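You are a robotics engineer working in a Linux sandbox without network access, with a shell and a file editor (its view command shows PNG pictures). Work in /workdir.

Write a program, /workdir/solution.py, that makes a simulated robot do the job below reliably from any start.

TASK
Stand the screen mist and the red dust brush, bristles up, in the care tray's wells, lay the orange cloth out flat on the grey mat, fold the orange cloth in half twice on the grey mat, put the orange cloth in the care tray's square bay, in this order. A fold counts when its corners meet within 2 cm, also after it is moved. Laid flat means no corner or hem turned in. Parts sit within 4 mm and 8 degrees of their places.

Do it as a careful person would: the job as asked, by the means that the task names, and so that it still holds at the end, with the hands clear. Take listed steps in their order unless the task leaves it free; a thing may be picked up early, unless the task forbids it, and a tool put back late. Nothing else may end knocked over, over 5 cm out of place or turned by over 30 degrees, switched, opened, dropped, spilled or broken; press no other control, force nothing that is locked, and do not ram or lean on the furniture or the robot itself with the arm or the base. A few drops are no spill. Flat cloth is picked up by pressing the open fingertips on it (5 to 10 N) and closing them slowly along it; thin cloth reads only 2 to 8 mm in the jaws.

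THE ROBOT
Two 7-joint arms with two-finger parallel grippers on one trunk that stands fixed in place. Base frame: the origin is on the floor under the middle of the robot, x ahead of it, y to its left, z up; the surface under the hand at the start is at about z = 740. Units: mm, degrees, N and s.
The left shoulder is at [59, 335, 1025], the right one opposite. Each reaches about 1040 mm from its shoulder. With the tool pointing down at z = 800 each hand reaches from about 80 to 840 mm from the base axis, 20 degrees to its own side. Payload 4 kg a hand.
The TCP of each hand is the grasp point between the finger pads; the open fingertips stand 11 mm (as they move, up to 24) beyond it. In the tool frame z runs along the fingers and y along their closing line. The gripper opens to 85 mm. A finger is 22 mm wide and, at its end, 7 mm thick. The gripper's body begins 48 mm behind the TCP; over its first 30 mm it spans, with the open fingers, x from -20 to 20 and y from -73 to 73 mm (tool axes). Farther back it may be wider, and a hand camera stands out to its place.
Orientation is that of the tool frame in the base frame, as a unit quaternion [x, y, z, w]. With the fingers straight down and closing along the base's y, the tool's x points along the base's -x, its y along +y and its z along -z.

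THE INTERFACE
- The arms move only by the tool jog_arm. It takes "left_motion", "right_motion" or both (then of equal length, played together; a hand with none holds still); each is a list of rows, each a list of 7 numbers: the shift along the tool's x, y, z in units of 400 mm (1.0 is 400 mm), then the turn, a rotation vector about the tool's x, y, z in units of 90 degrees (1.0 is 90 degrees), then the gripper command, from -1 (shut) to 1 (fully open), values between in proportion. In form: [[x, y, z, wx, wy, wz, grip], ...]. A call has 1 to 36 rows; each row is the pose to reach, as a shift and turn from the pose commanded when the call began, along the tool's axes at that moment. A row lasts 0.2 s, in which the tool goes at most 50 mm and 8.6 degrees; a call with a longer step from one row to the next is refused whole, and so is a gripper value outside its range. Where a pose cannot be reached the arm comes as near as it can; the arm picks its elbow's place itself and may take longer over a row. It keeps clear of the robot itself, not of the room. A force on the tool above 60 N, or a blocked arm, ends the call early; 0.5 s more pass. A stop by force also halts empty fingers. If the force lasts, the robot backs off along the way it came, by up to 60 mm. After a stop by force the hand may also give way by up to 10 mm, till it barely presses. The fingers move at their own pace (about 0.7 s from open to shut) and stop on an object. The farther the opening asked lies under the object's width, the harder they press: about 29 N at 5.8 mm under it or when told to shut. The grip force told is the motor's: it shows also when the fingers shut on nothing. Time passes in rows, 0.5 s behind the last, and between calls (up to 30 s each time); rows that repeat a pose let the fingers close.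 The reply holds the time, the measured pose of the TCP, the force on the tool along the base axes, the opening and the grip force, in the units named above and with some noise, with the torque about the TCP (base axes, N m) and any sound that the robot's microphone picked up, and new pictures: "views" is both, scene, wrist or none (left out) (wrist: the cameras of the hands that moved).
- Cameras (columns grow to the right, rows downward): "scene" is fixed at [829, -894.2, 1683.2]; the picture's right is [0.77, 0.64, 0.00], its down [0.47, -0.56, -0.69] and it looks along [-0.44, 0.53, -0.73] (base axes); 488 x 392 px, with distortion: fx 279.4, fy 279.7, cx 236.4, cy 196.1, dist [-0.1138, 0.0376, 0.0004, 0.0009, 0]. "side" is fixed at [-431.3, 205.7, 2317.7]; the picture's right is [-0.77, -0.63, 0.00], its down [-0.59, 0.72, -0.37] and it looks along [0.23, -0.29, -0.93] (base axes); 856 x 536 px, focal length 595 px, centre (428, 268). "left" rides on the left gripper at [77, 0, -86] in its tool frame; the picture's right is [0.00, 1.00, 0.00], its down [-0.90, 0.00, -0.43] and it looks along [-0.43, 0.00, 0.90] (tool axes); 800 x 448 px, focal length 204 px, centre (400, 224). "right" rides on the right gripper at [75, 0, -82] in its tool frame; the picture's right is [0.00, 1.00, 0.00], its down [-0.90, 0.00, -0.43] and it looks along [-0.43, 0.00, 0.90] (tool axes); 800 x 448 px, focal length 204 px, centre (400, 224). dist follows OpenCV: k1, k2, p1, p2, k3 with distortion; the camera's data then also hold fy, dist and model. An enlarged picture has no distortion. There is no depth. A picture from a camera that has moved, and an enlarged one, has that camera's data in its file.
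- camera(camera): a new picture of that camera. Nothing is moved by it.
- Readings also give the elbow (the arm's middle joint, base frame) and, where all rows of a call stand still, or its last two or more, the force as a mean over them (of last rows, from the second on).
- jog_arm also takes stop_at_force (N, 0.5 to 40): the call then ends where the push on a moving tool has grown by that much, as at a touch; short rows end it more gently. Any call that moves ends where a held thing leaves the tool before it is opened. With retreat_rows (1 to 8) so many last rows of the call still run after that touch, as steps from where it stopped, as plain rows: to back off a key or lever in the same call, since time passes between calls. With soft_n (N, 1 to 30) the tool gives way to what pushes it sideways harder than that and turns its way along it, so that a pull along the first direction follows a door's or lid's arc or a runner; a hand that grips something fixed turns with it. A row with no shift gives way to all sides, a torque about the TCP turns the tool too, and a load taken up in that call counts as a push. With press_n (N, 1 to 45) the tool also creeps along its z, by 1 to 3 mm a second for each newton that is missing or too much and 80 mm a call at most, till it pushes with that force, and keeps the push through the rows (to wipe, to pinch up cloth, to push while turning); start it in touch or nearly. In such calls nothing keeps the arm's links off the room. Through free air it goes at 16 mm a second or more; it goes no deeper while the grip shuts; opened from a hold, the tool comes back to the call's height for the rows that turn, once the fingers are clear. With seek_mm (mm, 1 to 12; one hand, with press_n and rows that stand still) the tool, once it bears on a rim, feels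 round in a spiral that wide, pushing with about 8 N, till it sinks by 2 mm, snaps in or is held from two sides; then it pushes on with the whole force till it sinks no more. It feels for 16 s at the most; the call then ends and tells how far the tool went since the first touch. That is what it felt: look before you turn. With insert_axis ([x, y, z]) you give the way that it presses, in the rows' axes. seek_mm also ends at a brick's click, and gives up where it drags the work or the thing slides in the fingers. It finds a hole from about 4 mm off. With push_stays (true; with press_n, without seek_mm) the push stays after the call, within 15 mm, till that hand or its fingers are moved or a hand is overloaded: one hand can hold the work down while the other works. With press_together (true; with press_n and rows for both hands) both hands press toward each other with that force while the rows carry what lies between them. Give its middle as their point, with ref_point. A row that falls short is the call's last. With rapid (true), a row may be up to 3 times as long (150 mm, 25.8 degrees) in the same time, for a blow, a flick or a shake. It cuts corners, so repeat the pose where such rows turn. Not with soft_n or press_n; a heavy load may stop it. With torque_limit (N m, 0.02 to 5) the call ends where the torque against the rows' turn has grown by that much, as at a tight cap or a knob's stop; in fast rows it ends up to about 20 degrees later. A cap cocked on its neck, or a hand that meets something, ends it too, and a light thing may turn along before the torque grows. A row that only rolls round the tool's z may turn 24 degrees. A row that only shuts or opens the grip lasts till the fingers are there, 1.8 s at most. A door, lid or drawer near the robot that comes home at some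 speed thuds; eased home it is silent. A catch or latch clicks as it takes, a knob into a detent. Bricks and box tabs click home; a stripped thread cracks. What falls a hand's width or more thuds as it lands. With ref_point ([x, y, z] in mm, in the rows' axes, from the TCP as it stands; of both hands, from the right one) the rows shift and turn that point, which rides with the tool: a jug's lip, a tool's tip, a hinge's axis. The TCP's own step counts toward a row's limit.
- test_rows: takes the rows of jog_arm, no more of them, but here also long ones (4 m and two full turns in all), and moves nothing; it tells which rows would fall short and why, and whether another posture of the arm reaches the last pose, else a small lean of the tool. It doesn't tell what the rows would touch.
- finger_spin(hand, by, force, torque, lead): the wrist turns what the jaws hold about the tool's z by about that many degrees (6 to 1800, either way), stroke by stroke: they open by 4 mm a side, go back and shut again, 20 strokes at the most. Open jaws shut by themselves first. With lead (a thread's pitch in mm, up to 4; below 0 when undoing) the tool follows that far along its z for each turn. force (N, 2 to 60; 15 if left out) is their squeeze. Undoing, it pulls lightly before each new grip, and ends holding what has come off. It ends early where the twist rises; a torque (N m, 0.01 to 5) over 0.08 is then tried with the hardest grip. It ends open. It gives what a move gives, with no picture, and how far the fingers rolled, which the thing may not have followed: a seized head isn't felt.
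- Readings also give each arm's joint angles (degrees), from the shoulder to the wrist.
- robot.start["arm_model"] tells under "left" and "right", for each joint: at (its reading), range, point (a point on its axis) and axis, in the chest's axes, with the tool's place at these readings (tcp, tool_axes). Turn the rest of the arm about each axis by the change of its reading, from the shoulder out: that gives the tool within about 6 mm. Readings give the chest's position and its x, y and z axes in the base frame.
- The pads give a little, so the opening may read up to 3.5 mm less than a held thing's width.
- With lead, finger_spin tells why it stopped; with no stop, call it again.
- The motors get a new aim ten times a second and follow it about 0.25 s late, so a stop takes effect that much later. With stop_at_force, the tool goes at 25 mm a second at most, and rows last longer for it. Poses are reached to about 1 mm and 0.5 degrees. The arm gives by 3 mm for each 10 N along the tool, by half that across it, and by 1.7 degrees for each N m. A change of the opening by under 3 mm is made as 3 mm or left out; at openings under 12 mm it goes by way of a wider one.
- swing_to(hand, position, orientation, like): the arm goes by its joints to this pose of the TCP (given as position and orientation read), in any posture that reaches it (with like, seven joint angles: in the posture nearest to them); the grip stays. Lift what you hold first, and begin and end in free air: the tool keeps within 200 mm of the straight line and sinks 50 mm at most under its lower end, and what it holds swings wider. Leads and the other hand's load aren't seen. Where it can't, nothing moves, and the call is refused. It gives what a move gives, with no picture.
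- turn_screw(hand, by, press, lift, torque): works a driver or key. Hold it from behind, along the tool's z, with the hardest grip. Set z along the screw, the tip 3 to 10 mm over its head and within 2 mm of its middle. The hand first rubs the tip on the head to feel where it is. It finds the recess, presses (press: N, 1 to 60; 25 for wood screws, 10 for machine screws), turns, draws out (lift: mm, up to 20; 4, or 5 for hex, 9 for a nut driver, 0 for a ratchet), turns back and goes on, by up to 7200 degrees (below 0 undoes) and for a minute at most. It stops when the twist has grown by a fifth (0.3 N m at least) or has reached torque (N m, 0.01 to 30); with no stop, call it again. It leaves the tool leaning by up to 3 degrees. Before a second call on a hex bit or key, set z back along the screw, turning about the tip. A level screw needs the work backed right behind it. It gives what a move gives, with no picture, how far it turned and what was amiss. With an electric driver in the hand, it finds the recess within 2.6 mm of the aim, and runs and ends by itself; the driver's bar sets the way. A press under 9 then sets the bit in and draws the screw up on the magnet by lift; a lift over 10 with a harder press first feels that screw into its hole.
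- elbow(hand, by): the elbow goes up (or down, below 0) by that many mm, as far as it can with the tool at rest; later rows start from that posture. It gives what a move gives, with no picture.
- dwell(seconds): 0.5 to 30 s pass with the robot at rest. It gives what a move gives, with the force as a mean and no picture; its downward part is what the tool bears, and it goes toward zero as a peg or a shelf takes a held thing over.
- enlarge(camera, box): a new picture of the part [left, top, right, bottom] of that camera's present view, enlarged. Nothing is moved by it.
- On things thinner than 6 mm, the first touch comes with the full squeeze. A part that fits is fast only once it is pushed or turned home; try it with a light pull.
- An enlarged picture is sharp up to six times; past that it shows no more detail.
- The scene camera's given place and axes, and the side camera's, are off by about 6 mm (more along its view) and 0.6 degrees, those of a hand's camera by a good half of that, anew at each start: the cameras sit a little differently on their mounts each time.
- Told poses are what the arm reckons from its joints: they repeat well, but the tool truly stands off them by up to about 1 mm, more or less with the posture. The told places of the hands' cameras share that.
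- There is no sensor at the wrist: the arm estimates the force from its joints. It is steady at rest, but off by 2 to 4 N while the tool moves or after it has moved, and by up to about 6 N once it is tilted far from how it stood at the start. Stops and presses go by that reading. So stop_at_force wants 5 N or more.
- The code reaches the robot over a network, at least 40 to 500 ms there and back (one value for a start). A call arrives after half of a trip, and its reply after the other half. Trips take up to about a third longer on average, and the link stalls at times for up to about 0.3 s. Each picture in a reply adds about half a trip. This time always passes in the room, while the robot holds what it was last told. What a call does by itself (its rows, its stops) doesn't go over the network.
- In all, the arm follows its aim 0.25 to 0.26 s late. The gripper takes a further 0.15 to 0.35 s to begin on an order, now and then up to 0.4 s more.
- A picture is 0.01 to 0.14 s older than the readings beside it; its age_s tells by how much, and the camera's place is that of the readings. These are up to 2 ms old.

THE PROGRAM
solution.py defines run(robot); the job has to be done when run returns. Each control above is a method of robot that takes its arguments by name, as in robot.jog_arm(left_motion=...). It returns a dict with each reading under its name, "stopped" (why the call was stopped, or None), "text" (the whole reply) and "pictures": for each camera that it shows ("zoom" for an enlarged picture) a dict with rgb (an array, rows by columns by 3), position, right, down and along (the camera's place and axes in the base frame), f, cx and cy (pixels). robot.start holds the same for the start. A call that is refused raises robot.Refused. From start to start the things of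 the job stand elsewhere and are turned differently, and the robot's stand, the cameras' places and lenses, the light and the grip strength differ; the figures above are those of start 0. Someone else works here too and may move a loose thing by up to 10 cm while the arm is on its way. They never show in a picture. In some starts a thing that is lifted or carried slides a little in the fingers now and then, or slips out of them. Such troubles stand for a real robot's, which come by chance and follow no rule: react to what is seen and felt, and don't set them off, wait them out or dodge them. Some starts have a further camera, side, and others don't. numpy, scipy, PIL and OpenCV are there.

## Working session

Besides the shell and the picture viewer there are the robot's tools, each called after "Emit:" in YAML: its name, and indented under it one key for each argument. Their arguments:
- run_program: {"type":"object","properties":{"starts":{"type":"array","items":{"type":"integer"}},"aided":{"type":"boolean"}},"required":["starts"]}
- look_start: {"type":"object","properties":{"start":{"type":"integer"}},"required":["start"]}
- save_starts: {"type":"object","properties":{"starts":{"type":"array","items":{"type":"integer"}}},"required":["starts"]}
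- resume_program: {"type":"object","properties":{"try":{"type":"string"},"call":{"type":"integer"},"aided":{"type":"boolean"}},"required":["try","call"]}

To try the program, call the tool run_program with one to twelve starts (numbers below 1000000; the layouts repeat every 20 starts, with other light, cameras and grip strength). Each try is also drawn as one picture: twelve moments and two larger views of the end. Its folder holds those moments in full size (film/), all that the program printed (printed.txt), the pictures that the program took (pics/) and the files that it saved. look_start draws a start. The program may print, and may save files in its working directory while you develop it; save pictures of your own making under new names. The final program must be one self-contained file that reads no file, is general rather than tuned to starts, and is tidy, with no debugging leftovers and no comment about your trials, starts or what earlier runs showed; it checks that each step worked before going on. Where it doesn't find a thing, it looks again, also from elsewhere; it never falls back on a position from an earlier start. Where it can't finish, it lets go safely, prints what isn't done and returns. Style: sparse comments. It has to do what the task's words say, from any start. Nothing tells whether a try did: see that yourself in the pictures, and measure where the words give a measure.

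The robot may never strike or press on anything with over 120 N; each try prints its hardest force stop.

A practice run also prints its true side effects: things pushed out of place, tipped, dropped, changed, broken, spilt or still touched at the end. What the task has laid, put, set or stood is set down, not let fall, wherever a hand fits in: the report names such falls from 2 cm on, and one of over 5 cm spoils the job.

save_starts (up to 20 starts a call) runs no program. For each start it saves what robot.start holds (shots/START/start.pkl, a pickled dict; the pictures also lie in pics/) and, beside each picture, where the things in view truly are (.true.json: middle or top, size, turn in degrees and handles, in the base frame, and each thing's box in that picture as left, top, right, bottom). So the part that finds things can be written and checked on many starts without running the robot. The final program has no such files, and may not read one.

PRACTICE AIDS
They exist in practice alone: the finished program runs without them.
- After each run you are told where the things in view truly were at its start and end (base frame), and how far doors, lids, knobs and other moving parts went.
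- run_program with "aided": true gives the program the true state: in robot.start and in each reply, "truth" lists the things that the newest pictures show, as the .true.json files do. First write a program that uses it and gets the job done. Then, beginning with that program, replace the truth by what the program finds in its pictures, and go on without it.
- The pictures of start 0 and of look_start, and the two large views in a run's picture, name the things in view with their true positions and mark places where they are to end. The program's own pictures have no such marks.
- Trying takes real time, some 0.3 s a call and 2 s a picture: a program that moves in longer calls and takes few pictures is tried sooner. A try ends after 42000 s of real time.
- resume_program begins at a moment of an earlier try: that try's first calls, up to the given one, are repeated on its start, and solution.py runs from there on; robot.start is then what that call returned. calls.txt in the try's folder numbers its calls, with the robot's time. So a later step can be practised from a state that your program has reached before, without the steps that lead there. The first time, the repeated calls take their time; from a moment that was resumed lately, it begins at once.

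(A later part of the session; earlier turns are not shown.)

```bash
cd /workdir && cat src/cloth.py
```

```text
class Slipped(Exception):
    pass


def tip_length(opening):
    """How far the fingertips stand beyond the TCP."""
    return np.sqrt(57 ** 2 - (opening / 2 - 6) ** 2) - 33


def to_tip(tilt, opening=0.0):
    """From the TCP to the lowest edge of the fingertips."""
    x, _, z = turn_of(tilt).as_matrix().T
    return z * tip_length(opening) - x * 11 * np.clip(x[2] * 10, -1, 1)


class Pinch:
    """The fingers start span apart along out; the outer one does its share of gathering the cloth."""

    def __init__(self, middle, out, span, share=0.5, tilt=None, nudge=(0.0, 0.0)):
        self.start, self.out, self.span, self.share = np.array(middle[:2], float), unit(out), span, share
        self.end, self.tilt, self.nudge = self.middle(0), tilt, np.array(nudge)

    @classmethod
    def at_hem(cls, outer, inward, span):
        """The outer fingertip stands on outer, and the inner one stays where it is."""
        return cls(outer + unit(inward) * (span / 2 + 3.5), -inward, span, 1.0)

    @classmethod
    def along_leg(cls, corner, leg, span):
        return cls.at_hem(corner.tip + corner.legs[leg] * OVERLAP + corner.legs[1 - leg] * 9, corner.legs[leg], span)

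    @classmethod
    def at_corner(cls, corner, span):
        return [cls.at_hem(corner.tip + corner.inward * (OVERLAP + 4), corner.inward, span),
                cls.along_leg(corner, 0, span), cls.along_leg(corner, 1, span)]

    @classmethod
    def along_hem(cls, corner, leg, reach, span):
        hem = corner.hems[leg]
        reach = int(min(len(hem) - 1, max(reach, span + 12)))
        way = unit(hem[reach] - hem[max(reach - int(span), 0)])
        return cls.at_hem(hem[reach] - way * (span + 7) + normal(way) * (10 - 20 * leg), way, span)

    def middle(self, opening):
        return self.start - self.out * (self.span - opening) * (self.share - 0.5)

    def footprint(self):
        return self.start + np.linspace(-0.55, 0.4, 20)[:, None] * self.span * self.out


class Hands(Eyes):
    """Pinches, carries and lets go of cloth."""

    def __init__(self, robot):
        super().__init__(robot)
        self.grips = {}

    def pinch_tilt(self, h, pinch):
        """Both fingertips level, closing along the pinch and pitched as the reach needs; None if that is too far."""
        if pinch.tilt is not None:
            return pinch.tilt
        away = heading(pinch.start - self.arms[h].shoulder[:2])
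        yaw = away + wrap(heading(pinch.out) + 90 - away, 180)
        if abs(yaw - away) > 55:
            yaw = wrap(yaw + 90 * SIDE[h]) - 90 * SIDE[h]
        for pitch in np.arange(0, 37, 2.0):
            tips = (at(pinch.start, self.z + 50), at(pinch.end, self.z + 25))
            if all(self.arms[h].slack(tip - to_tip((yaw, pitch)), (yaw, pitch)) > 9 for tip in tips):
                return vec(yaw, pitch, 0)
        return None

    def best_pinch(self, h, sight, pinches):
        """The pinch on the smoothest cloth that the hand reaches well, or None."""
        tilts = [self.pinch_tilt(h, k) for k in pinches]
        costs = [(sight.roughness(k.footprint()) + tilt[1] / 15 + 0.15 * i, i)
                 for i, (k, tilt) in enumerate(zip(pinches, tilts)) if tilt is not None]
        return pinches[min(costs)[1]] if costs else None

    def pinch(self, pinches, clear=50, press=None):
        """Presses the open fingertips on the cloth and closes them along it; tells whether all hands hold it."""
        press = press or PRESS
        tilts = {h: self.pinch_tilt(h, k) for h, k in pinches.items()}

        def pose(h, height):
            k = pinches[h]
            return at(k.start - k.nudge, self.z + height) - to_tip(tilts[h], k.span), tilts[h], k.span

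        def over(h):
            p = pose(h, max(clear, 90))[0]
            return p, self.lean_to_reach(h, p, tilts[h], spare=5), pinches[h].span

        if not (self.run({h: [over(h), pose(h, 50)] for h in pinches})
                and self.run({h: [pose(h, 18), pose(h, 4)] for h in pinches}, step=25)):
            self.rise(pinches)
            return False
        self.run({h: [(None,)] * 4 + [(self.pos(h) + at(k.nudge, 0),)] for h, k in pinches.items()}, step=3, press_n=press)
        for _ in range(3):
            wide = {h: min(self.width(h), k.span) for h, k in pinches.items()}
            shares = np.linspace(1, 0, int(max(wide.values()) / RATE) + 2)[1:]
            if self.run({h: [(self.pos(h) + at(k.middle(w) - k.middle(wide[h]), 0), None, w) for w in shares * wide[h]]
                         for h, k in pinches.items()}, hold=3, press_n=press):
                break
        for h, k in pinches.items():
            self.grips[h] = (k, heading(k.out) - tilts[h][0])
        self.run({h: [(self.pos(h) + UP * 20,)] for h in pinches}, step=10, hold=1)
        if all(self.holds(h) for h in pinches):
            return True
        self.run({h: [(self.pos(h) - UP * (self.tip(h)[2] - self.z - 3),)] for h in pinches}, step=10)
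        self.unpinch(pinches)
        return False

    def holds(self, h):
        return self.width(h) > 0.6

    def tip(self, h):
        return self.pos(h) + to_tip(self.tilt(h))

    def rise(self, hands, height=120):
        paths = {}
        for h in hands:
            p = at(self.pos(h), max(self.pos(h)[2], self.z + height))
            paths[h] = [(p, self.lean_to_reach(h, p, self.tilt(h)))]
        self.run(paths)

    def tip_pose(self, h, u, v, height, yaw, pitch=0.0):
        """The pose that has the shut fingertips over this place of the mat."""
        tip = at(self.mat.world(u, v), self.z + height)
        tilt = self.reachable(h, tip + UP * 24, yaw, pitch)
        return tip - to_tip(tilt), tilt

    def lifted(self, h, height):
        tip = at(self.tip(h), self.z + height)
        tilt = self.lean_to_reach(h, tip + UP * 24, self.tilt(h))
        return tip - to_tip(tilt), tilt

    def carry(self, paths, step=40, hold=0):
        if not self.run(paths, step=step, hold=hold) or not all(self.holds(h) for h in paths):
            raise Slipped

    def outward(self, h):
        return at(toward(self.tilt(h)[0] + self.grips[h][1]), 0)

    def unpinch(self, hands, pull=0.0):
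        """Presses the pleat down and draws it open again, as the pinch in reverse."""
        self.run({h: [(None,)] for h in hands}, hold=3, press_n=5)
        paths = {}
        for h in hands:
            k, out = self.grips[h][0], self.outward(h)
            paths[h] = [(self.pos(h) + out * w * (k.share - 0.5), None, w) for w in np.linspace(0, k.span + 5, 10)[1:]]
            paths[h] += [(paths[h][-1][0] + out * s,) for s in np.arange(6, pull + 1, 6)]
            del self.grips[h]
        self.run(paths, hold=1, press_n=5)
        self.run({h: [(self.pos(h) + UP * 30,)] for h in hands}, step=15)

    def let_go(self, hands):
        """Opens the hands where they are, low over the bench, and lifts them off."""
        self.run({h: [(None, None, 50)] for h in hands}, hold=3)
        self.rise(hands)
        for h in hands:
            self.grips.pop(h, None)

    def recover(self):
        """After a slip, trails what still hangs from the hands onto the mat and lets go."""
        held = [h for h in self.grips if self.holds(h)]
        free = [h for h in HANDS if h not in held]
        if free:
            self.rise(free, 200)
            self.run({h: [(*self.rest_pose(h), 85)] for h in free})
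        if held:
            paths = {}
            for h in held:
                u, v = self.mat.local(self.tip(h))
                drop = self.tip(h)[2] - self.z
                u = np.clip(u + np.sign(-u) * drop * 0.7, -120, 100) if len(held) > 1 else np.clip(u, -100, 60)
                v = np.clip(v + (len(held) == 1) * SIDE[h] * drop * 0.7, -220, 160)
                paths[h] = [self.tip_pose(h, u, v, 14, self.tilt(h)[0])]
            self.run(paths, step=32)
            self.let_go(held)
        self.grips = {}

    def look(self):
        """Shows the cloth to the cameras of the hands that are free."""
        hands = [h for h in HANDS if h not in self.grips]
        paths = {}
        for h in hands:
            p = at(self.mat.world(-90, 165 * SIDE[h] - (25 if len(hands) > 1 else 105 * SIDE[h])), self.z + 320)
            low = at(self.pos(h), max(self.pos(h)[2], self.z + 130))
            paths[h] = [(low, self.lean_to_reach(h, low, self.tilt(h))), (p, self.reachable(h, p, self.mat.angle, 8), 85)]
        self.run(paths, hold=1)
        area = lift_to(Frame(self.mat.world(-15, -90), self.mat.angle, (225, 340)).corners(), self.z)
        chart = Chart(self.mat.world(0, -90), vec(300, 440), self.z + 1)
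        return Sight([self.picture(h, area) for h in hands], chart, [self.tip(h) for h in self.grips])


class Cloth(Hands):

    def stretch(self):
        """Draws the hands apart until the cloth between them is taut, and tells how far apart that is."""
        across = self.tip("left") - self.tip("right")
        more = unit(across) * max(400 - norm(across), 20) / 2
        self.run({h: [(self.pos(h) + SIDE[h] * more,)] for h in HANDS}, step=3, stop_at_force=TAUT)
        if not all(self.holds(h) for h in HANDS):
            raise Slipped
        return norm(self.tip("left") - self.tip("right"))

    def lay_away(self):
        """Lifts the cloth between both hands and lays it down away from the robot, so that its near side trails."""
        across = self.tip("left")[:2] - self.tip("right")[:2]
        turn = wrap(self.mat.angle + 90 - heading(across))
        yaws = {h: np.clip(wrap(self.tilt(h)[0] + turn), -60, 60) for h in HANDS}

        def poses(width, *places):
            shift = min(0.0, 135 - width / 2)
            return {h: [self.tip_pose(h, u, shift + SIDE[h] * width / 2, z, yaws[h], 8) for u, z in places] for h in HANDS}

        high = poses(max(norm(across), 190), (-90, 315), (-150, 315))
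        self.carry({h: [self.lifted(h, 170)] + high[h] for h in HANDS}, hold=1)
        self.carry(poses(self.stretch() - 10, (-130, 265), (85, 50), (125, 14)), step=32)

    def trail(self):
        """Hangs the cloth from the right hand and trails it across the mat."""
        lane, yaw = np.clip(600 - self.mat.middle[0], -100, -40), np.clip(self.tilt("right")[0], -45, 60)
        aside = at(self.mat.world(-120, 400), self.z + 360)
        path = [self.lifted("right", 200)] + [self.tip_pose("right", lane, v, z, yaw) for v, z in ((40, 420), (170, 410))]
        self.run({"right": path, "left": [(aside, self.reachable("left", aside, 0))]}, step=40, hold=2)
        if not self.holds("right"):
            raise Slipped
        self.carry({"right": [self.tip_pose("right", lane, v, z, yaw)
                              for v, z in ((120, 350), (-135, 80), (-205, 18), (-235, 9))]}, step=32)

    def second_grip(self, sight, span, spent):
        """While the right hand holds a corner: a pinch at a neighbouring corner (True), or else at the far end."""
        held = self.tip("right")[:2]
        corners = [c for c in sight.corners if norm(c.tip - held) > 150 and all(norm(c.tip - p) > 90 for p in spent)]

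        def unlike_neighbour(c):
            return min(c.doubt, 3) + max(0.0, abs(norm(c.tip - held) - 250) - 50) / 25 + c.leg_to(held)[1] / 25

        for corner in sorted(corners, key=unlike_neighbour):
            pinch = self.best_pinch("left", sight, Pinch.at_corner(corner, span))
            if pinch and (spent or unlike_neighbour(corner) < 2.0):
                return pinch, True
        for corner in sorted(corners, key=lambda c: 25 * min(c.doubt, 3) - norm(c.tip - held)):
            for leg in np.argsort([-len(hem) for hem in corner.hems]):
                if corner.doubt < 1.8 and len(corner.hems[leg]) > 95:
                    pinch = Pinch.along_hem(corner, leg, min(len(corner.hems[leg]) - 35, 115), span)
                    if self.pinch_tilt("left", pinch) is not None:
                        return pinch, False
            pinch = self.best_pinch("left", sight, Pinch.at_corner(corner, span))
            if pinch:
                return pinch, False
        return None, False

    def open_up(self, sight, extra):
        """From one corner to two neighbouring ones."""
        middle = sight.line.mean(0)
        for corner in sorted(sight.corners, key=lambda c: min(c.doubt, 3) - norm(c.tip - middle) / 60):
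            span = 46 + extra if corner.doubt > 0.5 or min(map(len, corner.hems)) < 70 else SPAN + extra
            pinch = self.best_pinch("right", sight, Pinch.at_corner(corner, min(span, 80)))
            if pinch:
                break
        else:
            raise GiveUp("the cloth lies out of reach")
        aside = at(self.mat.world(-120, 400), self.z + 360)
        self.go("left", aside, self.reachable("left", aside, 0))
        if not self.pinch({"right": pinch}):
            return False
        self.trail()
        misses, spent = 0, []
        while misses < 3:
            sight = self.look()
            pinch, neighbour = self.second_grip(sight, min(SPAN - 6 + 10 * misses, 80), spent)
            if not pinch or (spent and sight.open > 0.64):
                break
            if not self.pinch({"left": pinch}):
                misses += 1
                continue
            self.lay_away()
            if neighbour:
                break
            spent = [self.tip("left")[:2]]
            self.let_go(["left"])
        self.let_go(list(self.grips))
        return True

    def turn_out(self, sight, span):
        """Takes two corners in both hands and lays the cloth out by them; None if it shows no such two."""
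        for pair in sight.pairs():
            pinches = {h: self.best_pinch(h, sight, Pinch.at_corner(c, span)) for h, c in zip(HANDS, pair)}
            if all(pinches.values()) and pinches["left"].end[1] - pinches["right"].end[1] > 110:
                if not self.pinch(pinches):
                    return False
                self.lay_away()
                self.let_go(HANDS)
                return True
        return None

    def lay_flat(self, sight, span):
        """Takes the near hem in both hands and lays the cloth flat toward the robot; None if that hem is not free."""
        for left, right in sight.pairs():
            pinches = {h: Pinch.along_leg(c, 1 - c.leg_to(other.tip)[0], span)
                       for h, c, other in (("left", left, right), ("right", right, left))}
            if free_hem(left, right) and all(k.out @ self.mat.axes[0] < -0.6 and self.pinch_tilt(h, k) is not None
                                             for h, k in pinches.items()):
                break
        else:
            return None
        if not self.pinch(pinches):
            return False
        end = self.centre() - CLOTH / 2 + span + 8 + PULL
        yaws = {h: self.mat.angle + 90 * np.sign(self.tilt(h)[0]) for h in HANDS}

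        def poses(width, *places):
            return {h: [self.tip_pose(h, u, SIDE[h] * width / 2, z, yaws[h]) for u, z in places] for h in HANDS}

        hang = CLOTH - span
        high = poses(norm(pinches["left"].end - pinches["right"].end), (-60, hang + 55))
        self.carry({h: [self.lifted(h, 110)] + high[h] for h in HANDS})
        width = self.stretch() - 8
        self.carry(poses(width, (end + hang + 60, hang + 35)), hold=2)
        self.carry(poses(width, (end + hang + 30, hang - 5), (end + 40, 55), (end - 12, 34), (end - 4, 14), (end, 3)), step=28)
        self.unpinch(HANDS, PULL)
        return True

    def slide(self, strokes, press):
        """Presses the shut fingertips down at the start of each stroke and draws them along to its end."""
        tilts = {h: self.reachable(h, at(max(ends, key=lambda p: norm(p - self.arms[h].shoulder[:2])), self.z + 24), 0)
                 for h, ends in strokes.items()}

        def pose(h, height):
            return at(strokes[h][0], self.z + height) - to_tip(tilts[h]), tilts[h], 0

        done = (self.run({h: [pose(h, 70), pose(h, 30)] for h in strokes})
                and self.run({h: [pose(h, 5)] for h in strokes}, step=15))
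        if done:
            self.run({h: [(None,)] * 4 + [(self.pos(h) + at(b - a, 0),)] for h, (a, b) in strokes.items()},
                     step=7, press_n=press)
        self.run({h: [(self.pos(h) + UP * 60,)] for h in strokes}, step=25)
        return done

    def smooth(self, sight):
        """Strokes the cloth out to its corners, the hands drawing against each other."""
        square = Frame.around(sight.line, self.mat.angle)
        for turn in (135, 45):
            way = toward(square.angle + turn)
            tips = {h: sight.tip_toward(way * SIDE[h]) for h in HANDS}
            way = unit(tips["left"] - tips["right"])
            slack = max(0.0, CLOTH * 2 ** 0.5 - norm(tips["left"] - tips["right"]))
            self.slide({h: (tips[h] - way * SIDE[h] * 80, tips[h] + way * SIDE[h] * (slack / 2 + BEYOND)) for h in HANDS},
                       STROKE)

    def centre(self):
        """Where along the mat the cloth's middle is to lie: nearer to the robot on a far mat."""
        return float(np.clip(650 - self.mat.middle[0], -25, 0))

    def flat(self, sight):
        """The square that the cloth covers if it lies flat on the mat with nothing turned in, else None."""
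        square = Frame.around(sight.line, self.mat.angle)
        if len(sight.free) < 4 or self.mat.outside(sight.line).max() > 0:
            return None
        tips = np.array([corner.tip for corner in sight.free])
        gaps = [np.linalg.norm(tips - p, axis=1).min() for p in square.corners()]
        if square.half.min() > 135 and np.ptp(square.half) < 7 and max(gaps) < 16 and sight.area > 3.76 * square.half.prod():
            return square
        return None

    def spread(self):
        misses, stroked = 0, []
        for _ in range(ROUNDS):
            sight = self.look()
            square = self.flat(sight)
            if square:
                return square
            square = Frame.around(sight.line, self.mat.angle)
            if (sight.open > 0.72 and sight.area > 3.2 * square.half.prod() and abs(square.angle - self.mat.angle) < 30
                    and len(stroked) < 3 and all(sight.open > before + 0.02 for before in stroked)):
                stroked.append(sight.open)
                self.smooth(sight)
                continue
            stroked = []
            try:
                span = min(SPAN + 8 * misses, 82)
                done = self.lay_flat(sight, span)
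                if done is None and sight.open > 0.42:
                    done = self.turn_out(sight, span)
                if done is None:
                    done = self.open_up(sight, 8 * misses)
                misses = 0 if done else misses + 1
            except Slipped:
                self.recover()
        raise GiveUp("the cloth does not lie flat")
```

```bash
cd /workdir && cat src/fold.py src/dev.py src/guard.py src/xlib.py src/exp12.py
```

```text
def rolled(tilt, way, angle):
    """The tilt with the wrist swung toward way, about the fingertips."""
    turned = tilt_of(Rotation.from_rotvec(at(normal(way), 0) * angle, degrees=True) * turn_of(tilt))
    turned[0] = tilt[0] + wrap(turned[0] - tilt[0])
    return turned


class Folder(Cloth):

    def lay_down(self, ends, tilts, way, hang, roll, floor):
        """Lets the cloth hang from the hands, trails it along way till the fingertips are at ends, and slips them off."""
        def pose(h, back, height, share, opening=None):
            tip = at(ends[h] - way * back, floor + height)
            tilt = rolled(tilts[h], way, roll * share)
            tilt = self.lean_to_reach(h, tip + UP * 24, tilt, spare=12)
            return tip - turn_of(tilt).apply([0, 0, tip_length(opening or 0)]), tilt, opening

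        low = 8 + roll / 5
        self.carry({h: [pose(h, hang + 35, hang + 30, 0)] for h in ends}, step=25, hold=1)
        WATCH(self)
        self.carry({h: [pose(h, hang + 15, hang - 5, 0), pose(h, 45, 45, 0.7), pose(h, 20, low + 10, 1), pose(h, 0, low, 1)]
                    for h in ends}, step=20)
        WATCH(self)
        rise = np.sin(np.radians(roll)) / 2
        self.run({h: [pose(h, -w / 2, low + w * rise, 1, w) for w in (10, 20, 30, 40, 50)]
                  + [pose(h, -back, low + 50 * rise + up, 1, 50) for back, up in ((25, 0), (45, 15), (60, 50))]
                  for h in ends}, step=12)
        self.grips = {}

    def fold_once(self, square, span):
        """Lifts the cloth by the ends of its middle line, turns it a quarter and lays it down to the left."""
        along, across = square.axes
        middle = max(square.half[0] - square.half[1], -12)
        pinches = {h: Pinch(square.world(middle, SIDE[h] * (square.half[1] - 14)), along, span,
                            tilt=vec(square.angle + 90, 0, 0)) for h in HANDS}
        if not self.pinch(pinches):
            return False
        length, hang = norm(self.tip("left") - self.tip("right")), square.half[1] - span / 2
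        self.carry({h: [self.lifted(h, hang + 45)] for h in HANDS}, step=20)
        self.carry({h: [self.tip_pose(h, *(vec(self.centre(), -60) + toward(turn) * SIDE[h] * length / 2), hang + 45,
                                      self.mat.angle + turn) for turn in np.linspace(square.angle - self.mat.angle + 75, 0, 6)]
                    for h in HANDS}, step=30)
        ends = {h: self.mat.world(self.centre() + SIDE[h] * length / 2, 50) for h in HANDS}
        self.lay_down(ends, {h: vec(self.mat.angle, 0, 0) for h in HANDS}, self.mat.axes[1], hang, 0, self.z)
        return True

    def fold_again(self, strip, span, lean=18, land=4, nudge=13, bias=0, roll=35):
        """Lifts the doubled cloth across its middle and lays it down toward the robot."""
        along, across = strip.axes
        pinches = {"left": Pinch(strip.world(bias, strip.half[1] - 5), along, span, tilt=vec(strip.angle + 90, -14, 0)),
                   "right": Pinch(strip.world(bias, -strip.half[1] - land + nudge), along, span,
                                  tilt=vec(strip.angle - 90, -lean, 0), nudge=across * nudge)}
        self.run({h: [(at(k.start + across * SIDE[h] * 70, self.z + 200), k.tilt)] for h, k in pinches.items()})
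        if not self.pinch(pinches):
            return False
        WATCH(self)
        self.carry({h: [self.lifted(h, strip.half[0] - span / 2 + 5)] for h in HANDS}, step=20)
        length = norm(self.tip("left") - self.tip("right"))
        u = np.clip(540 - self.mat.middle[0], -130, 20)
        ends = {h: self.mat.world(u, SIDE[h] * length / 2) for h in HANDS}
        tilts = {h: k.tilt + vec(self.mat.angle - strip.angle, 0, 0) for h, k in pinches.items()}
        self.lay_down(ends, tilts, -self.mat.axes[0], strip.half[0] - span / 2, roll, self.z)
        return True

import time as _time, pickle as _pickle
T0=_time.time()
def log(*a):
    with open('log.txt','a') as f: f.write(' '.join(str(x) for x in a)+'\n')
print=log
def thing(g,name='orange cloth'):
    for t in g.now.get('truth') or []:
        if t['name'] == name:
            return t
def ints(v): return np.round(np.array(v,float)).astype(int).tolist()
_N=[0]
_call=Rig.call
def _logged(self,name,**kw):
    import sys
    f=sys._getframe(1); st=[]
    while f and len(st)<8:
        st.append(f.f_code.co_name); f=f.f_back
    st=[s for s in st if s not in('run','go','picture','raw_picture','<listcomp>','<dictcomp>','<module>','_run_code','_run_module_as_main','wrapped')] or ['run']
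    try:
        r=_call(self,name,**kw)
    except self.robot.Refused as e:
        log('   REFUSED',name,'/'.join(st[:2]),e); raise
    _N[0]+=1
    s=f"#{_N[0]} {r.get('time_s')}s/{_time.time()-T0:.0f} {name[:4]} {'<'.join(st[:2])}"
    if name not in('camera','enlarge'):
        for h in HANDS:
            if h+'_motion' in kw or kw.get('hand')==h:
                s+=f" | {h[0]} {ints(self.pos(h))} {ints(self.tilt(h))} w{self.width(h)} F{ints(self.force(h))}"
                if 'press_n' in kw and h+'_ft_torque' in self.now: s+=' T%.2f r%.1f'%(self.rot(h).inv().apply(self.now[h+'_ft_torque'])[0],self.tilt(h)[2])
    t=thing(self)
    if t and (name!='jog_arm' or getattr(self,'mat',None) is not None): s+=f" C{ints(t['own_corners'])} {t['lies_open']}"
    if r.get('stopped'): s+=' STOP '+r['stopped'][:70]
    for l in r.get('text','').split('\n'):
        if 'reach' in l or 'sound' in l or 'heard' in l: s+=' !! '+l[:150]
    log(s.replace(', ',','))
    for c,pic in (r.get('pictures') or {}).items():
        h=kw.get('camera',c)
        d=dict(pic); d['rgb']=cv2.imencode('.png',pic['rgb'][:,:,::-1])[1]; d['hand']=h
        d['fix']=getattr(self,'fixes',{}).get(h); d['z']=getattr(self,'z',740)
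        m=getattr(self,'mat',None); d['mat']=None if m is None else (m.middle,m.angle,m.half)
        d['now']={k:v for k,v in self.now.items() if k not in('pictures','text')}
        _pickle.dump(d,open(f"k{_N[0]:03d}_{st[0]}_{h[0]}.pkl",'wb'))
    return r
Rig.call=_logged

_LP=[[496.5, 220.5, 982.7], [423.0, 181.3, 1081.8], [492.5, 230.8, 1057.7], [421.0, 185.7, 1076.3], [485.5, 396.7, 1055.6], [537.0, 272.3, 976.4], [422.7, 181.4, 1084.9], [482.7, 249.8, 1027.5], [474.1, 265.2, 1056.4], [541.6, 315.7, 978.0], [489.2, 355.9, 1081.4], [511.3, 363.3, 1003.5], [493.0, 328.9, 1016.8], [483.8, 247.8, 1065.2], [469.6, 272.5, 1011.9], [501.0, 319.5, 1053.9], [517.4, 165.9, 1002.7], [485.1, 245.6, 1035.5], [482.4, 250.6, 1047.6], [525.1, 509.6, 1039.6]]
def start_index(robot):
    return int(np.argmin(np.linalg.norm(np.array(_LP)-np.array(robot.start['left_position']),axis=1)))

_run=run
def run(robot):
    try: _run(robot)
    except Exception:
        import traceback; log('CRASH',traceback.format_exc())

def _wrap(cls,name,before=None):
    f=getattr(cls,name)
    def wrapped(self,*a,**k):
        if before: before(self,*a,**k)
        r=f(self,*a,**k); log('>>',name,r if isinstance(r,(bool,type(None))) else int(r) if isinstance(r,float) else '')
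        return r
    setattr(cls,name,wrapped)
def _pb(self,pinches,**k):
    for h,p in pinches.items(): log('   PINCH',h,'start',ints(p.start),'out',int(heading(p.out)),'span',p.span,'share',p.share,'tilt',self.pinch_tilt(h,p))
_wrap(Hands,'pinch',_pb)
def close_up(g,hands=HANDS):
    for h in hands: g.picture(h)
def ticket():
    try:
        n=int(open('/workdir/tmp/counter').read()); open('/workdir/tmp/counter','w').write(str(n+1)); return n
    except Exception as e:
        log('NOCOUNTER',e); return 0
def box(g,tag):
    s=g.look(); st=Frame.around(s.line,g.mat.angle); log(tag,ints(st.middle),int(st.angle),ints(st.half),'%.2f'%s.open,ints(thing(g)['own_corners']),thing(g)['lies_open']); return s,st
def side_view(g,h,target,side):
    """the free hand looks at the target from low down"""
    p=at(target[:2],g.z+150)+vec(-40,side*230,0)
    g.go(h,p,(-side*80,42),85); return p
def touch_down(g,pinches,press,tilts=None):
    tilts=tilts or {h:g.pinch_tilt(h,k) for h,k in pinches.items()}
    def pose(h,z): k=pinches[h]; return at(k.start,g.z+z)-to_tip(tilts[h],k.span),tilts[h],k.span
    g.run({h:[pose(h,90),pose(h,50)] for h in pinches}); g.run({h:[pose(h,18),pose(h,5)] for h in pinches},step=25)
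    g.run({h:[(None,)] for h in pinches},hold=3,press_n=press)
    return tilts
def ease(g,pinches,more,press=6):
    touch_down(g,pinches,press)
    g.run({h:[(g.pos(h)+at(k.out,0)*d/2,None,k.span+d) for d in np.arange(5,more+1,5)] for h,k in pinches.items()},hold=2,press_n=press)
    g.run({h:[(g.pos(h)+UP*40,)] for h in pinches},step=20)
def lay_ridge(g,hands,place,yaws,way,hang,length):
    def poses(*ps): return {h:[g.tip_pose(h,*place(h,s),z,yaws[h]) for s,z in ps] for h in hands}
    g.carry({h:[g.lifted(h,hang+5)] for h in hands},step=20)
    g.carry(poses((-length-35,hang+25)),step=25,hold=1)
    g.carry(poses((-length-15,hang-5),(-35,30),(-10,10),(0,5)),step=20)
    d=at(way,0)
    g.run({h:[(g.pos(h)+d*w/2,None,w) for w in(10,20,30,40,50)]+[(g.pos(h)+d*25,),(g.pos(h)+d*45+UP*18,),(g.pos(h)+d*55+UP*50,)] for h in hands},step=12)
    for h in hands: del g.grips[h]
def trial(g,name,h,k,press=9,pitch=None,rate=6,lift=50,put=True,eye=None):
    t=g.pinch_tilt(h,k)
    if pitch is not None: t[1]=pitch
    c0=np.array(thing(g)['own_corners'])
    touch_down(g,{h:k},press,{h:t}); n=int(k.span/rate)
    g.run({h:[(g.pos(h)+at(k.middle(w)-k.start,0),None,w) for w in np.linspace(k.span,0,n+1)[1:]]},hold=3,press_n=press)
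    c1=np.array(thing(g)['own_corners'])
    g.grips[h]=(k,heading(k.out)-t[0])
    g.run({h:[(g.pos(h)+UP*lift,)]},step=12,hold=1)
    c2=np.array(thing(g)['own_corners'])
    log('TRIAL',name,'w',g.width(h),'closed',ints((c1-c0)[:,:2]),'lifted',ints(c2-c0))
    close_up(g,[h])
    if eye: g.picture(eye,g.tip(h)+np.array([[a,b,c] for a in(-90,90) for b in(-90,90) for c in(-lift,25)]))
    if put:
        g.run({h:[(g.pos(h)-UP*(g.tip(h)[2]-g.z-3),)]},step=12); g.unpinch([h])

def spread4(g):
    c=np.array(thing(g)['own_corners'])[:,:2]; return int(max(norm(a-b) for a in c for b in c))
def scoop(g,h,k,press=9,rate=6):
    t=g.pinch_tilt(h,k); touch_down(g,{h:k},press,{h:t}); n=int(k.span/rate)
    g.run({h:[(g.pos(h)+at(k.middle(w)-k.start,0),None,w) for w in np.linspace(k.span,0,n+1)[1:]]},hold=3,press_n=press)
    g.grips[h]=(k,heading(k.out)-t[0]); return t
def shed(g,h,d,wide=50):
    d=at(d,0); p=g.pos(h)
    g.run({h:[(p+d*w/2,None,w) for w in np.arange(10,wide+1,10)]+[(p+d*wide/2,),(p+d*(wide/2+10)+UP*18,),(p+d*(wide/2+15)+UP*50,)]},step=12)
    del g.grips[h]
def eye(g,h,r=100,lo=-60):
    g.picture('right',g.tip(h)+np.array([[a,b,c] for a in(-r,r) for b in(-r,r) for c in(lo,40)]))
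def WATCH(g): close_up(g,[h for h in g.grips][-1:])

def run(robot):
    g=resumed(robot,Folder); m=g.mat; n=ticket(); log('TICKET',n)
    sq=Frame((537,6),0,(144,148))
    if not g.fold_once(sq,56): return
    s,st=box(g,'FOLD1')
    if not g.fold_again(st,56): return
    s,sq=box(g,'FOLD2'); log('SPREAD',spread4(g))
```

```bash
cd /workdir && cat runs/025_start6/log.txt | cut -c1-260 | tail -42; tail -5 runs/025_start6/calls.txt | cut -c1-200; cat mkresume.py; cat src/resume.py | cut -c1-300
```

```text
resumed 013_start6:102
TICKET 5
   PINCH left start [533, 140] out 0 span 56 share 0.5 tilt [90.  0.  0.]
   PINCH right start [533, -128] out 0 span 56 share 0.5 tilt [90.  0.  0.]
#1 189.5s/7 jog_ pinch<fold_once | l [531,141,809] [90,0,0] w56.0 F[1,0,-1] | r [532,-129,809] [90,0,0] w56.0 F[0,-2,-1] C[[676,152,743],[391,149,741],[391,-138,741],[677,-131,741]] 0.96
#2 190.7s/12 jog_ pinch<fold_once | l [533,140,763] [90,0,0] w56.0 F[0,1,0] | r [533,-128,764] [90,0,0] w56.0 F[-2,0,-1] C[[676,152,743],[391,149,741],[391,-138,741],[677,-131,741]] 0.96
#3 192.3s/23 jog_ pinch<fold_once | l [534,139,761] [90,0,0] w56.9 F[-2,0,8] T0.37 r0.2 | r [533,-128,761] [90,0,0] w56.9 F[-2,-2,9] T0.09 r-0.0 C[[676,152,743],[391,149,741],[391,-138,741],[677,-131,741]] 0.95
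#4 199.7s/110 jog_ pinch<fold_once | l [537,138,766] [90,0,-1] w2.0 F[2,0,9] T-0.12 r-0.6 | r [534,-126,766] [90,0,0] w2.0 F[-1,0,9] T-0.08 r0.0 C[[634,165,741],[411,156,741],[404,-140,741],[661,-125,741]] 0.83
#5 200.9s/127 jog_ pinch<fold_once | l [533,139,781] [90,0,0] w2.0 F[0,-1,0] | r [533,-128,779] [90,0,0] w2.0 F[-1,1,-3] C[[632,166,743],[411,156,741],[404,-139,741],[657,-123,741]] 0.82
>> pinch True
#6 203.2s/154 jog_ carry<fold_once | l [533,139,929] [90,0,0] w2.0 F[0,-2,-1] | r [532,-128,928] [90,0,0] w2.0 F[0,0,-2] C[[540,165,798],[520,154,777],[515,-140,775],[519,-116,780]] 0.1
#7 207.0s/199 jog_ carry<fold_once | l [655,-56,928] [0,4,-3] w2.0 F[-7,0,1] | r [387,-56,928] [0,1,0] w2.0 F[6,0,-1] C[[681,-72,800],[670,-37,776],[378,-52,773],[400,-54,782]] 0.1
#8 208.2s/213 jog_ carry<lay_down | l [648,-99,913] [-1,7,-5] w2.0 F[-4,0,1] | r [382,-101,914] [0,0,0] w2.0 F[5,-1,-3] C[[677,-102,785],[666,-77,761],[371,-80,760],[394,-84,768]] 0.13
#9 Nones/215 came close_up<WATCH C[[676,-106,785],[666,-79,761],[371,-79,760],[395,-84,769]] 0.13
#10 212.1s/264 jog_ carry<lay_down | l [651,56,773] [0,0,0] w2.0 F[-3,-1,1] | r [384,53,772] [0,0,0] w2.0 F[2,-2,-2] C[[679,-43,741],[665,-73,741],[374,-77,741],[390,-72,742]] 0.46
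#11 Nones/267 came close_up<WATCH C[[679,-43,741],[665,-73,741],[374,-77,741],[390,-72,742]] 0.46
#12 215.5s/289 jog_ lay_down<fold_once | l [650,113,818] [0,0,0] w49.7 F[0,0,1] | r [383,114,819] [0,0,0] w50.4 F[0,-2,-2] C[[680,-44,741],[666,-72,741],[375,-72,741],[393,-67,742]] 0.52
#13 218.9s/295 jog_ look<box | l [428,144,1061] [0,8,0] w85.1 F[0,0,1] | r [427,-186,1060] [0,8,0] w85.1 F[1,-1,-3] C[[680,-44,741],[666,-72,741],[375,-72,741],[393,-67,742]] 0.52
#14 Nones/296 enla look<box C[[680,-44,741],[666,-72,741],[375,-72,741],[393,-67,742]] 0.52
#15 Nones/297 enla look<box C[[680,-44,741],[666,-72,741],[375,-72,741],[393,-67,742]] 0.52
FOLD1 [529, 0] 0 [153, 74] 0.51 [[680, -44, 741], [666, -72, 741], [375, -72, 741], [393, -67, 742]] 0.52
#16 222.9s/304 jog_ fold_again | l [529,138,940] [90,-14,0] w85.1 F[0,0,1] | r [529,-135,940] [-90,-18,0] w85.1 F[-1,0,-1] C[[680,-44,741],[666,-72,741],[375,-72,741],[393,-67,742]] 0.52
   PINCH left start [529, 69] out 0 span 56 share 0.5 tilt [ 89.98420679 -14.           0.        ]
   PINCH right start [529, -65] out 0 span 56 share 0.5 tilt [-90.01579321 -18.           0.        ]
#17 224.3s/307 jog_ pinch<fold_again | l [528,63,812] [90,-14,0] w56.3 F[0,0,1] | r [529,-73,812] [-90,-18,0] w56.3 F[0,0,-1] C[[680,-44,741],[666,-72,741],[375,-72,741],[393,-67,742]] 0.52
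#18 225.5s/312 jog_ pinch<fold_again | l [529,62,766] [90,-14,0] w56.3 F[0,0,1] | r [528,-75,766] [-90,-18,0] w56.3 F[-2,-2,1] C[[680,-44,741],[666,-72,741],[375,-72,741],[393,-67,742]] 0.52
#19 227.9s/329 jog_ pinch<fold_again | l [529,61,763] [90,-14,0] w56.9 F[-2,3,9] T0.10 r-0.1 | r [530,-63,763] [-90,-18,0] w56.9 F[0,-7,6] T-0.12 r0.2 C[[680,-44,741],[665,-72,741],[376,-72,741],[394,-67,742]] 0.51
#20 237.9s/443 jog_ pinch<fold_again | l [530,60,767] [90,-14,0] w6.5 F[-1,0,9] T-0.12 r-0.2 | r [529,-60,767] [-90,-18,0] w7.2 F[-3,-1,10] T0.38 r-0.0 C[[658,-55,744],[650,-77,741],[394,-72,741],[414,-60,742]] 0.41
#21 239.6s/469 jog_ pinch<fold_again | l [529,61,783] [90,-14,0] w2.0 F[0,0,1] | r [528,-60,781] [-90,-18,0] w2.3 F[-1,0,-1] C[[651,-59,745],[650,-77,741],[401,-74,741],[427,-70,742]] 0.44
>> pinch True
#22 Nones/471 came close_up<WATCH C[[651,-59,745],[650,-77,741],[401,-74,741],[427,-70,742]] 0.44
#23 241.6s/493 jog_ carry<fold_again | l [529,62,896] [90,-14,0] w2.0 F[1,-1,1] | r [528,-60,897] [-90,-18,0] w2.3 F[-1,0,-2] C[[555,-62,754],[550,-75,742],[500,-77,741],[513,-69,767]] 0.14
#24 244.0s/522 jog_ carry<lay_down | l [697,69,917] [90,-15,0] w2.0 F[0,-6,1] | r [696,-63,918] [-90,-18,0] w2.3 F[-1,4,0] C[[719,-54,771],[717,-70,761],[695,-70,756],[697,-65,784]] 0.1
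#25 Nones/524 came close_up<WATCH C[[717,-54,771],[714,-70,760],[695,-70,757],[697,-65,785]] 0.09
#26 247.9s/578 jog_ carry<lay_down | l [525,71,775] [90,-15,-35] w2.0 F[0,-15,2] | r [527,-64,775] [-90,-19,35] w2.3 F[-2,7,-1] C[[665,-49,744],[672,-64,742],[672,-66,741],[643,-58,741]] 0.25
#27 Nones/581 came close_up<WATCH C[[665,-49,744],[672,-64,742],[672,-66,741],[643,-58,741]] 0.25
#28 251.3s/603 jog_ lay_down<fold_again | l [466,79,834] [90,-13,-35] w49.7 F[0,-4,0] | r [465,-76,834] [-90,-17,35] w50.0 F[-2,-2,-3] C[[658,-61,744],[661,-71,742],[663,-71,741],[637,-61,741]] 0.26
#29 256.0s/616 jog_ look<box | l [428,142,1061] [0,8,0] w85.1 F[1,-1,0] | r [428,-185,1060] [0,8,0] w85.1 F[-1,0,-1] C[[658,-61,744],[661,-71,742],[663,-71,741],[637,-61,741]] 0.26
#30 Nones/617 enla look<box C[[658,-61,744],[661,-71,742],[663,-71,741],[637,-61,741]] 0.26
#31 Nones/619 enla look<box C[[658,-61,744],[661,-71,742],[663,-71,741],[637,-61,741]] 0.26
FOLD2 [594, 7] -5 [75, 73] 0.25 [[658, -61, 744], [661, -71, 742], [663, -71, 741], [637, -61, 741]] 0.26
SPREAD 27
114 248.0 s camera
115 251.3 s jog_arm
116 256.0 s jog_arm
117 256.1 s enlarge
118 256.3 s enlarge
"""usage: mkresume.py try:call ...  -> src/resume.py with what a resumed program lacks"""
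import sys,pickle,base64,zlib,re,glob,numpy as np
out=[]
for a in sys.argv[1:]:
    t,c=a.split(':'); k=int(re.search(r'start(\d+)',t)[1])
    st=None
    for f in (f'runs/{t}/start.pkl',f'shots/{k}/start.pkl'):
        try: st=pickle.load(open(f,'rb')); break
        except FileNotFoundError: pass
    st={n:v for n,v in st.items() if n not in('text','truth')}
    st['pictures']={h:dict(st['pictures'][h],rgb=np.zeros((448,800,3),np.uint8)) for h in('left','right')}
    fixes={};mat=None;z=740
    for f in sorted(glob.glob(f'runs/{t}/k*.pkl')):
        d=pickle.load(open(f,'rb')); fixes[d['hand']]=d['fix']; mat=d['mat']; z=d['z']
    out.append(dict(name=a,start=st,fixes=fixes,mat=mat,z=z))
blob=base64.b64encode(zlib.compress(pickle.dumps(out))).decode()
open('src/resume.py','w').write(f'''
import base64 as _b64, zlib as _zlib
_STATES=_pickle.loads(_zlib.decompress(_b64.b64decode("{blob}")))
def resumed(robot,cls):
    now=dict(robot.start)
    log('resume keys',[k for k in now])
    T={{t['name']:t for t in now.get('truth') or []}}
    def miss(s):
        d=norm(np.array(s['start']['chest position'])-now['chest position'])+100*norm(np.array(s['start']['chest axes'])-now['chest axes']) if 'chest position' in now else 0
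        return d+(norm(np.array(T['grey mat']['top'][:2])-s['mat'][0]) if 'grey mat' in T else 0)
    s=min(_STATES,key=miss); log('resumed',s['name'])
    class Proxy:
        start=s['start']
        def __getattr__(self,n): return getattr(robot,n)
    g=cls(Proxy()); g.now.update(now); g.fixes=s['fixes']; g.mat=Frame(*s['mat']); g.z=s['z']; g.name=s['name']
    g.opening={{h:0.0 if g.width(h)<12 else min(85.0,g.width(h)) for h in HANDS}}
    return g
''')

import base64 as _b64, zlib as _zlib
_STATES=_pickle.loads(_zlib.decompress(_b64.b64decode("eJzt1WtwXOV5AGDJsoyTGmMcNxMTSk3CtDKtjbHGKJOa2QPq+LRWrQQHd1xaj1hJK+0aWStWK3wZk7iTCKNkk5j4cMvNyRBaSCmBEChpTHdDZ8IUCKXQS1picKFML3ZrhzRk2sLQ3XPOyrKxTdrOZPrjeUaj+c753ve77ru7a/bNP25viW2Kro86KrNHs1tyUWX+ios7+8bL2VL5kvdfvGJlVGmPH+KQM8bLxbGx3GDUW5lTLmzJ9
def resumed(robot,cls):
    now=dict(robot.start)
    log('resume keys',[k for k in now])
    T={t['name']:t for t in now.get('truth') or []}
    def miss(s):
        d=norm(np.array(s['start']['chest position'])-now['chest position'])+100*norm(np.array(s['start']['chest axes'])-now['chest axes']) if 'chest position' in now else 0
        return d+(norm(np.array(T['grey mat']['top'][:2])-s['mat'][0]) if 'grey mat' in T else 0)
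    s=min(_STATES,key=miss); log('resumed',s['name'])
    class Proxy:
        start=s['start']
        def __getattr__(self,n): return getattr(robot,n)
    g=cls(Proxy()); g.now.update(now); g.fixes=s['fixes']; g.mat=Frame(*s['mat']); g.z=s['z']; g.name=s['name']
    g.opening={h:0.0 if g.width(h)<12 else min(85.0,g.width(h)) for h in HANDS}
    return g
```

```bash
cd /workdir && cat tmp/zv.py; python3 tmp/zv.py 4 440 '025_start6/k*close*' '025_start6/k*look_r.pkl'; cat shots/6/*/000_left.true.json 2>/dev/null | head -c 2500 || ls shots/6
```

```text
# pictures cropped round the cloth: zv.py cols width glob...
import sys; sys.path.insert(0,'/workdir')
from kv import *
fs=[]
for p in sys.argv[3:]: fs+=files(p)
fs=sorted(fs); ims=[]
for f in fs:
    d=load(f); im=marked(d); r,g,b=[d['rgb'][...,i].astype(int) for i in range(3)]
    m=(r-g>30)&(g>0.3*r); ys,xs=np.nonzero(m)
    if len(xs)<50: ims.append(cv2.resize(im,(640,480))); continue
    x0,x1=np.percentile(xs,[0.3,99.7]); y0,y1=np.percentile(ys,[0.3,99.7]); cx,cy=(x0+x1)/2,(y0+y1)/2; s=max((x1-x0)/2,(y1-y0)/2*4/3)*1.15+15
    M=np.array([[320/s,0,320-cx*320/s],[0,320/s,240-cy*320/s]])
    ims.append(cv2.warpAffine(im,M,(640,480),flags=cv2.INTER_CUBIC))
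cv2.imwrite('/workdir/tmp/a.png',mont(ims,int(sys.argv[1]),int(sys.argv[2]),[label(f) for f in fs]))
{"time_s": 0.0, "things": [{"name": "screen mist", "centre": [343.0, 343.0, 785.0], "size": [38.0, 38.0, 91.0], "yaw": -81.0, "tilt": 0, "foot_top_z": [740.0, 831.0], "box": [471, 113, 509, 138]}, {"name": "red dust brush", "centre": [344.0, 250.0, 768.0], "size": [26.0, 25.0, 56.0], "yaw": -147.0, "tilt": 0, "foot_top_z": [740.0, 796.0], "box": [427, 117, 445, 135]}, {"name": "orange cloth", "centre": [411.0, -296.0, 762.0], "corners": [[352.0, -222.0, 761.0], [351.0, -362.0, 751.0], [411.0, -393.0, 741.0], [459.0, -199.0, 741.0]], "top_z": 810.0, "own_corners": [[423.0, -301.0, 741.0], [411.0, -393.0, 741.0], [399.0, -279.0, 807.0], [459.0, -199.0, 741.0]], "lies_open": 0.24, "box": [103, 130, 219, 200]}, {"name": "grey mat", "top": [518.0, 5.0, 740.0], "size": [400.0, 380.0], "yaw": -90.0}, {"name": "care tray's square bay", "top": [507.0, 315.0, 744.0], "size": [190.0, 190.0], "yaw": -90.0}, {"name": "care tray", "centre": [538.0, 315.0, 755.0], "size": [200.0, 262.0, 30.0], "yaw": -90.0, "tilt": 0, "foot_top_z": [740.0, 770.0], "box": [411, 160, 517, 271]}, {"name": "white charging lead", "centre": [617.0, -360.0, 742.0], "corners": [[561.0, -337.0, 742.0], [564.0, -387.0, 742.0], [697.0, -386.0, 744.0], [697.0, -334.0, 744.0]], "top_z": 744.0, "box": [153, 225, 202, 275]}]}
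```

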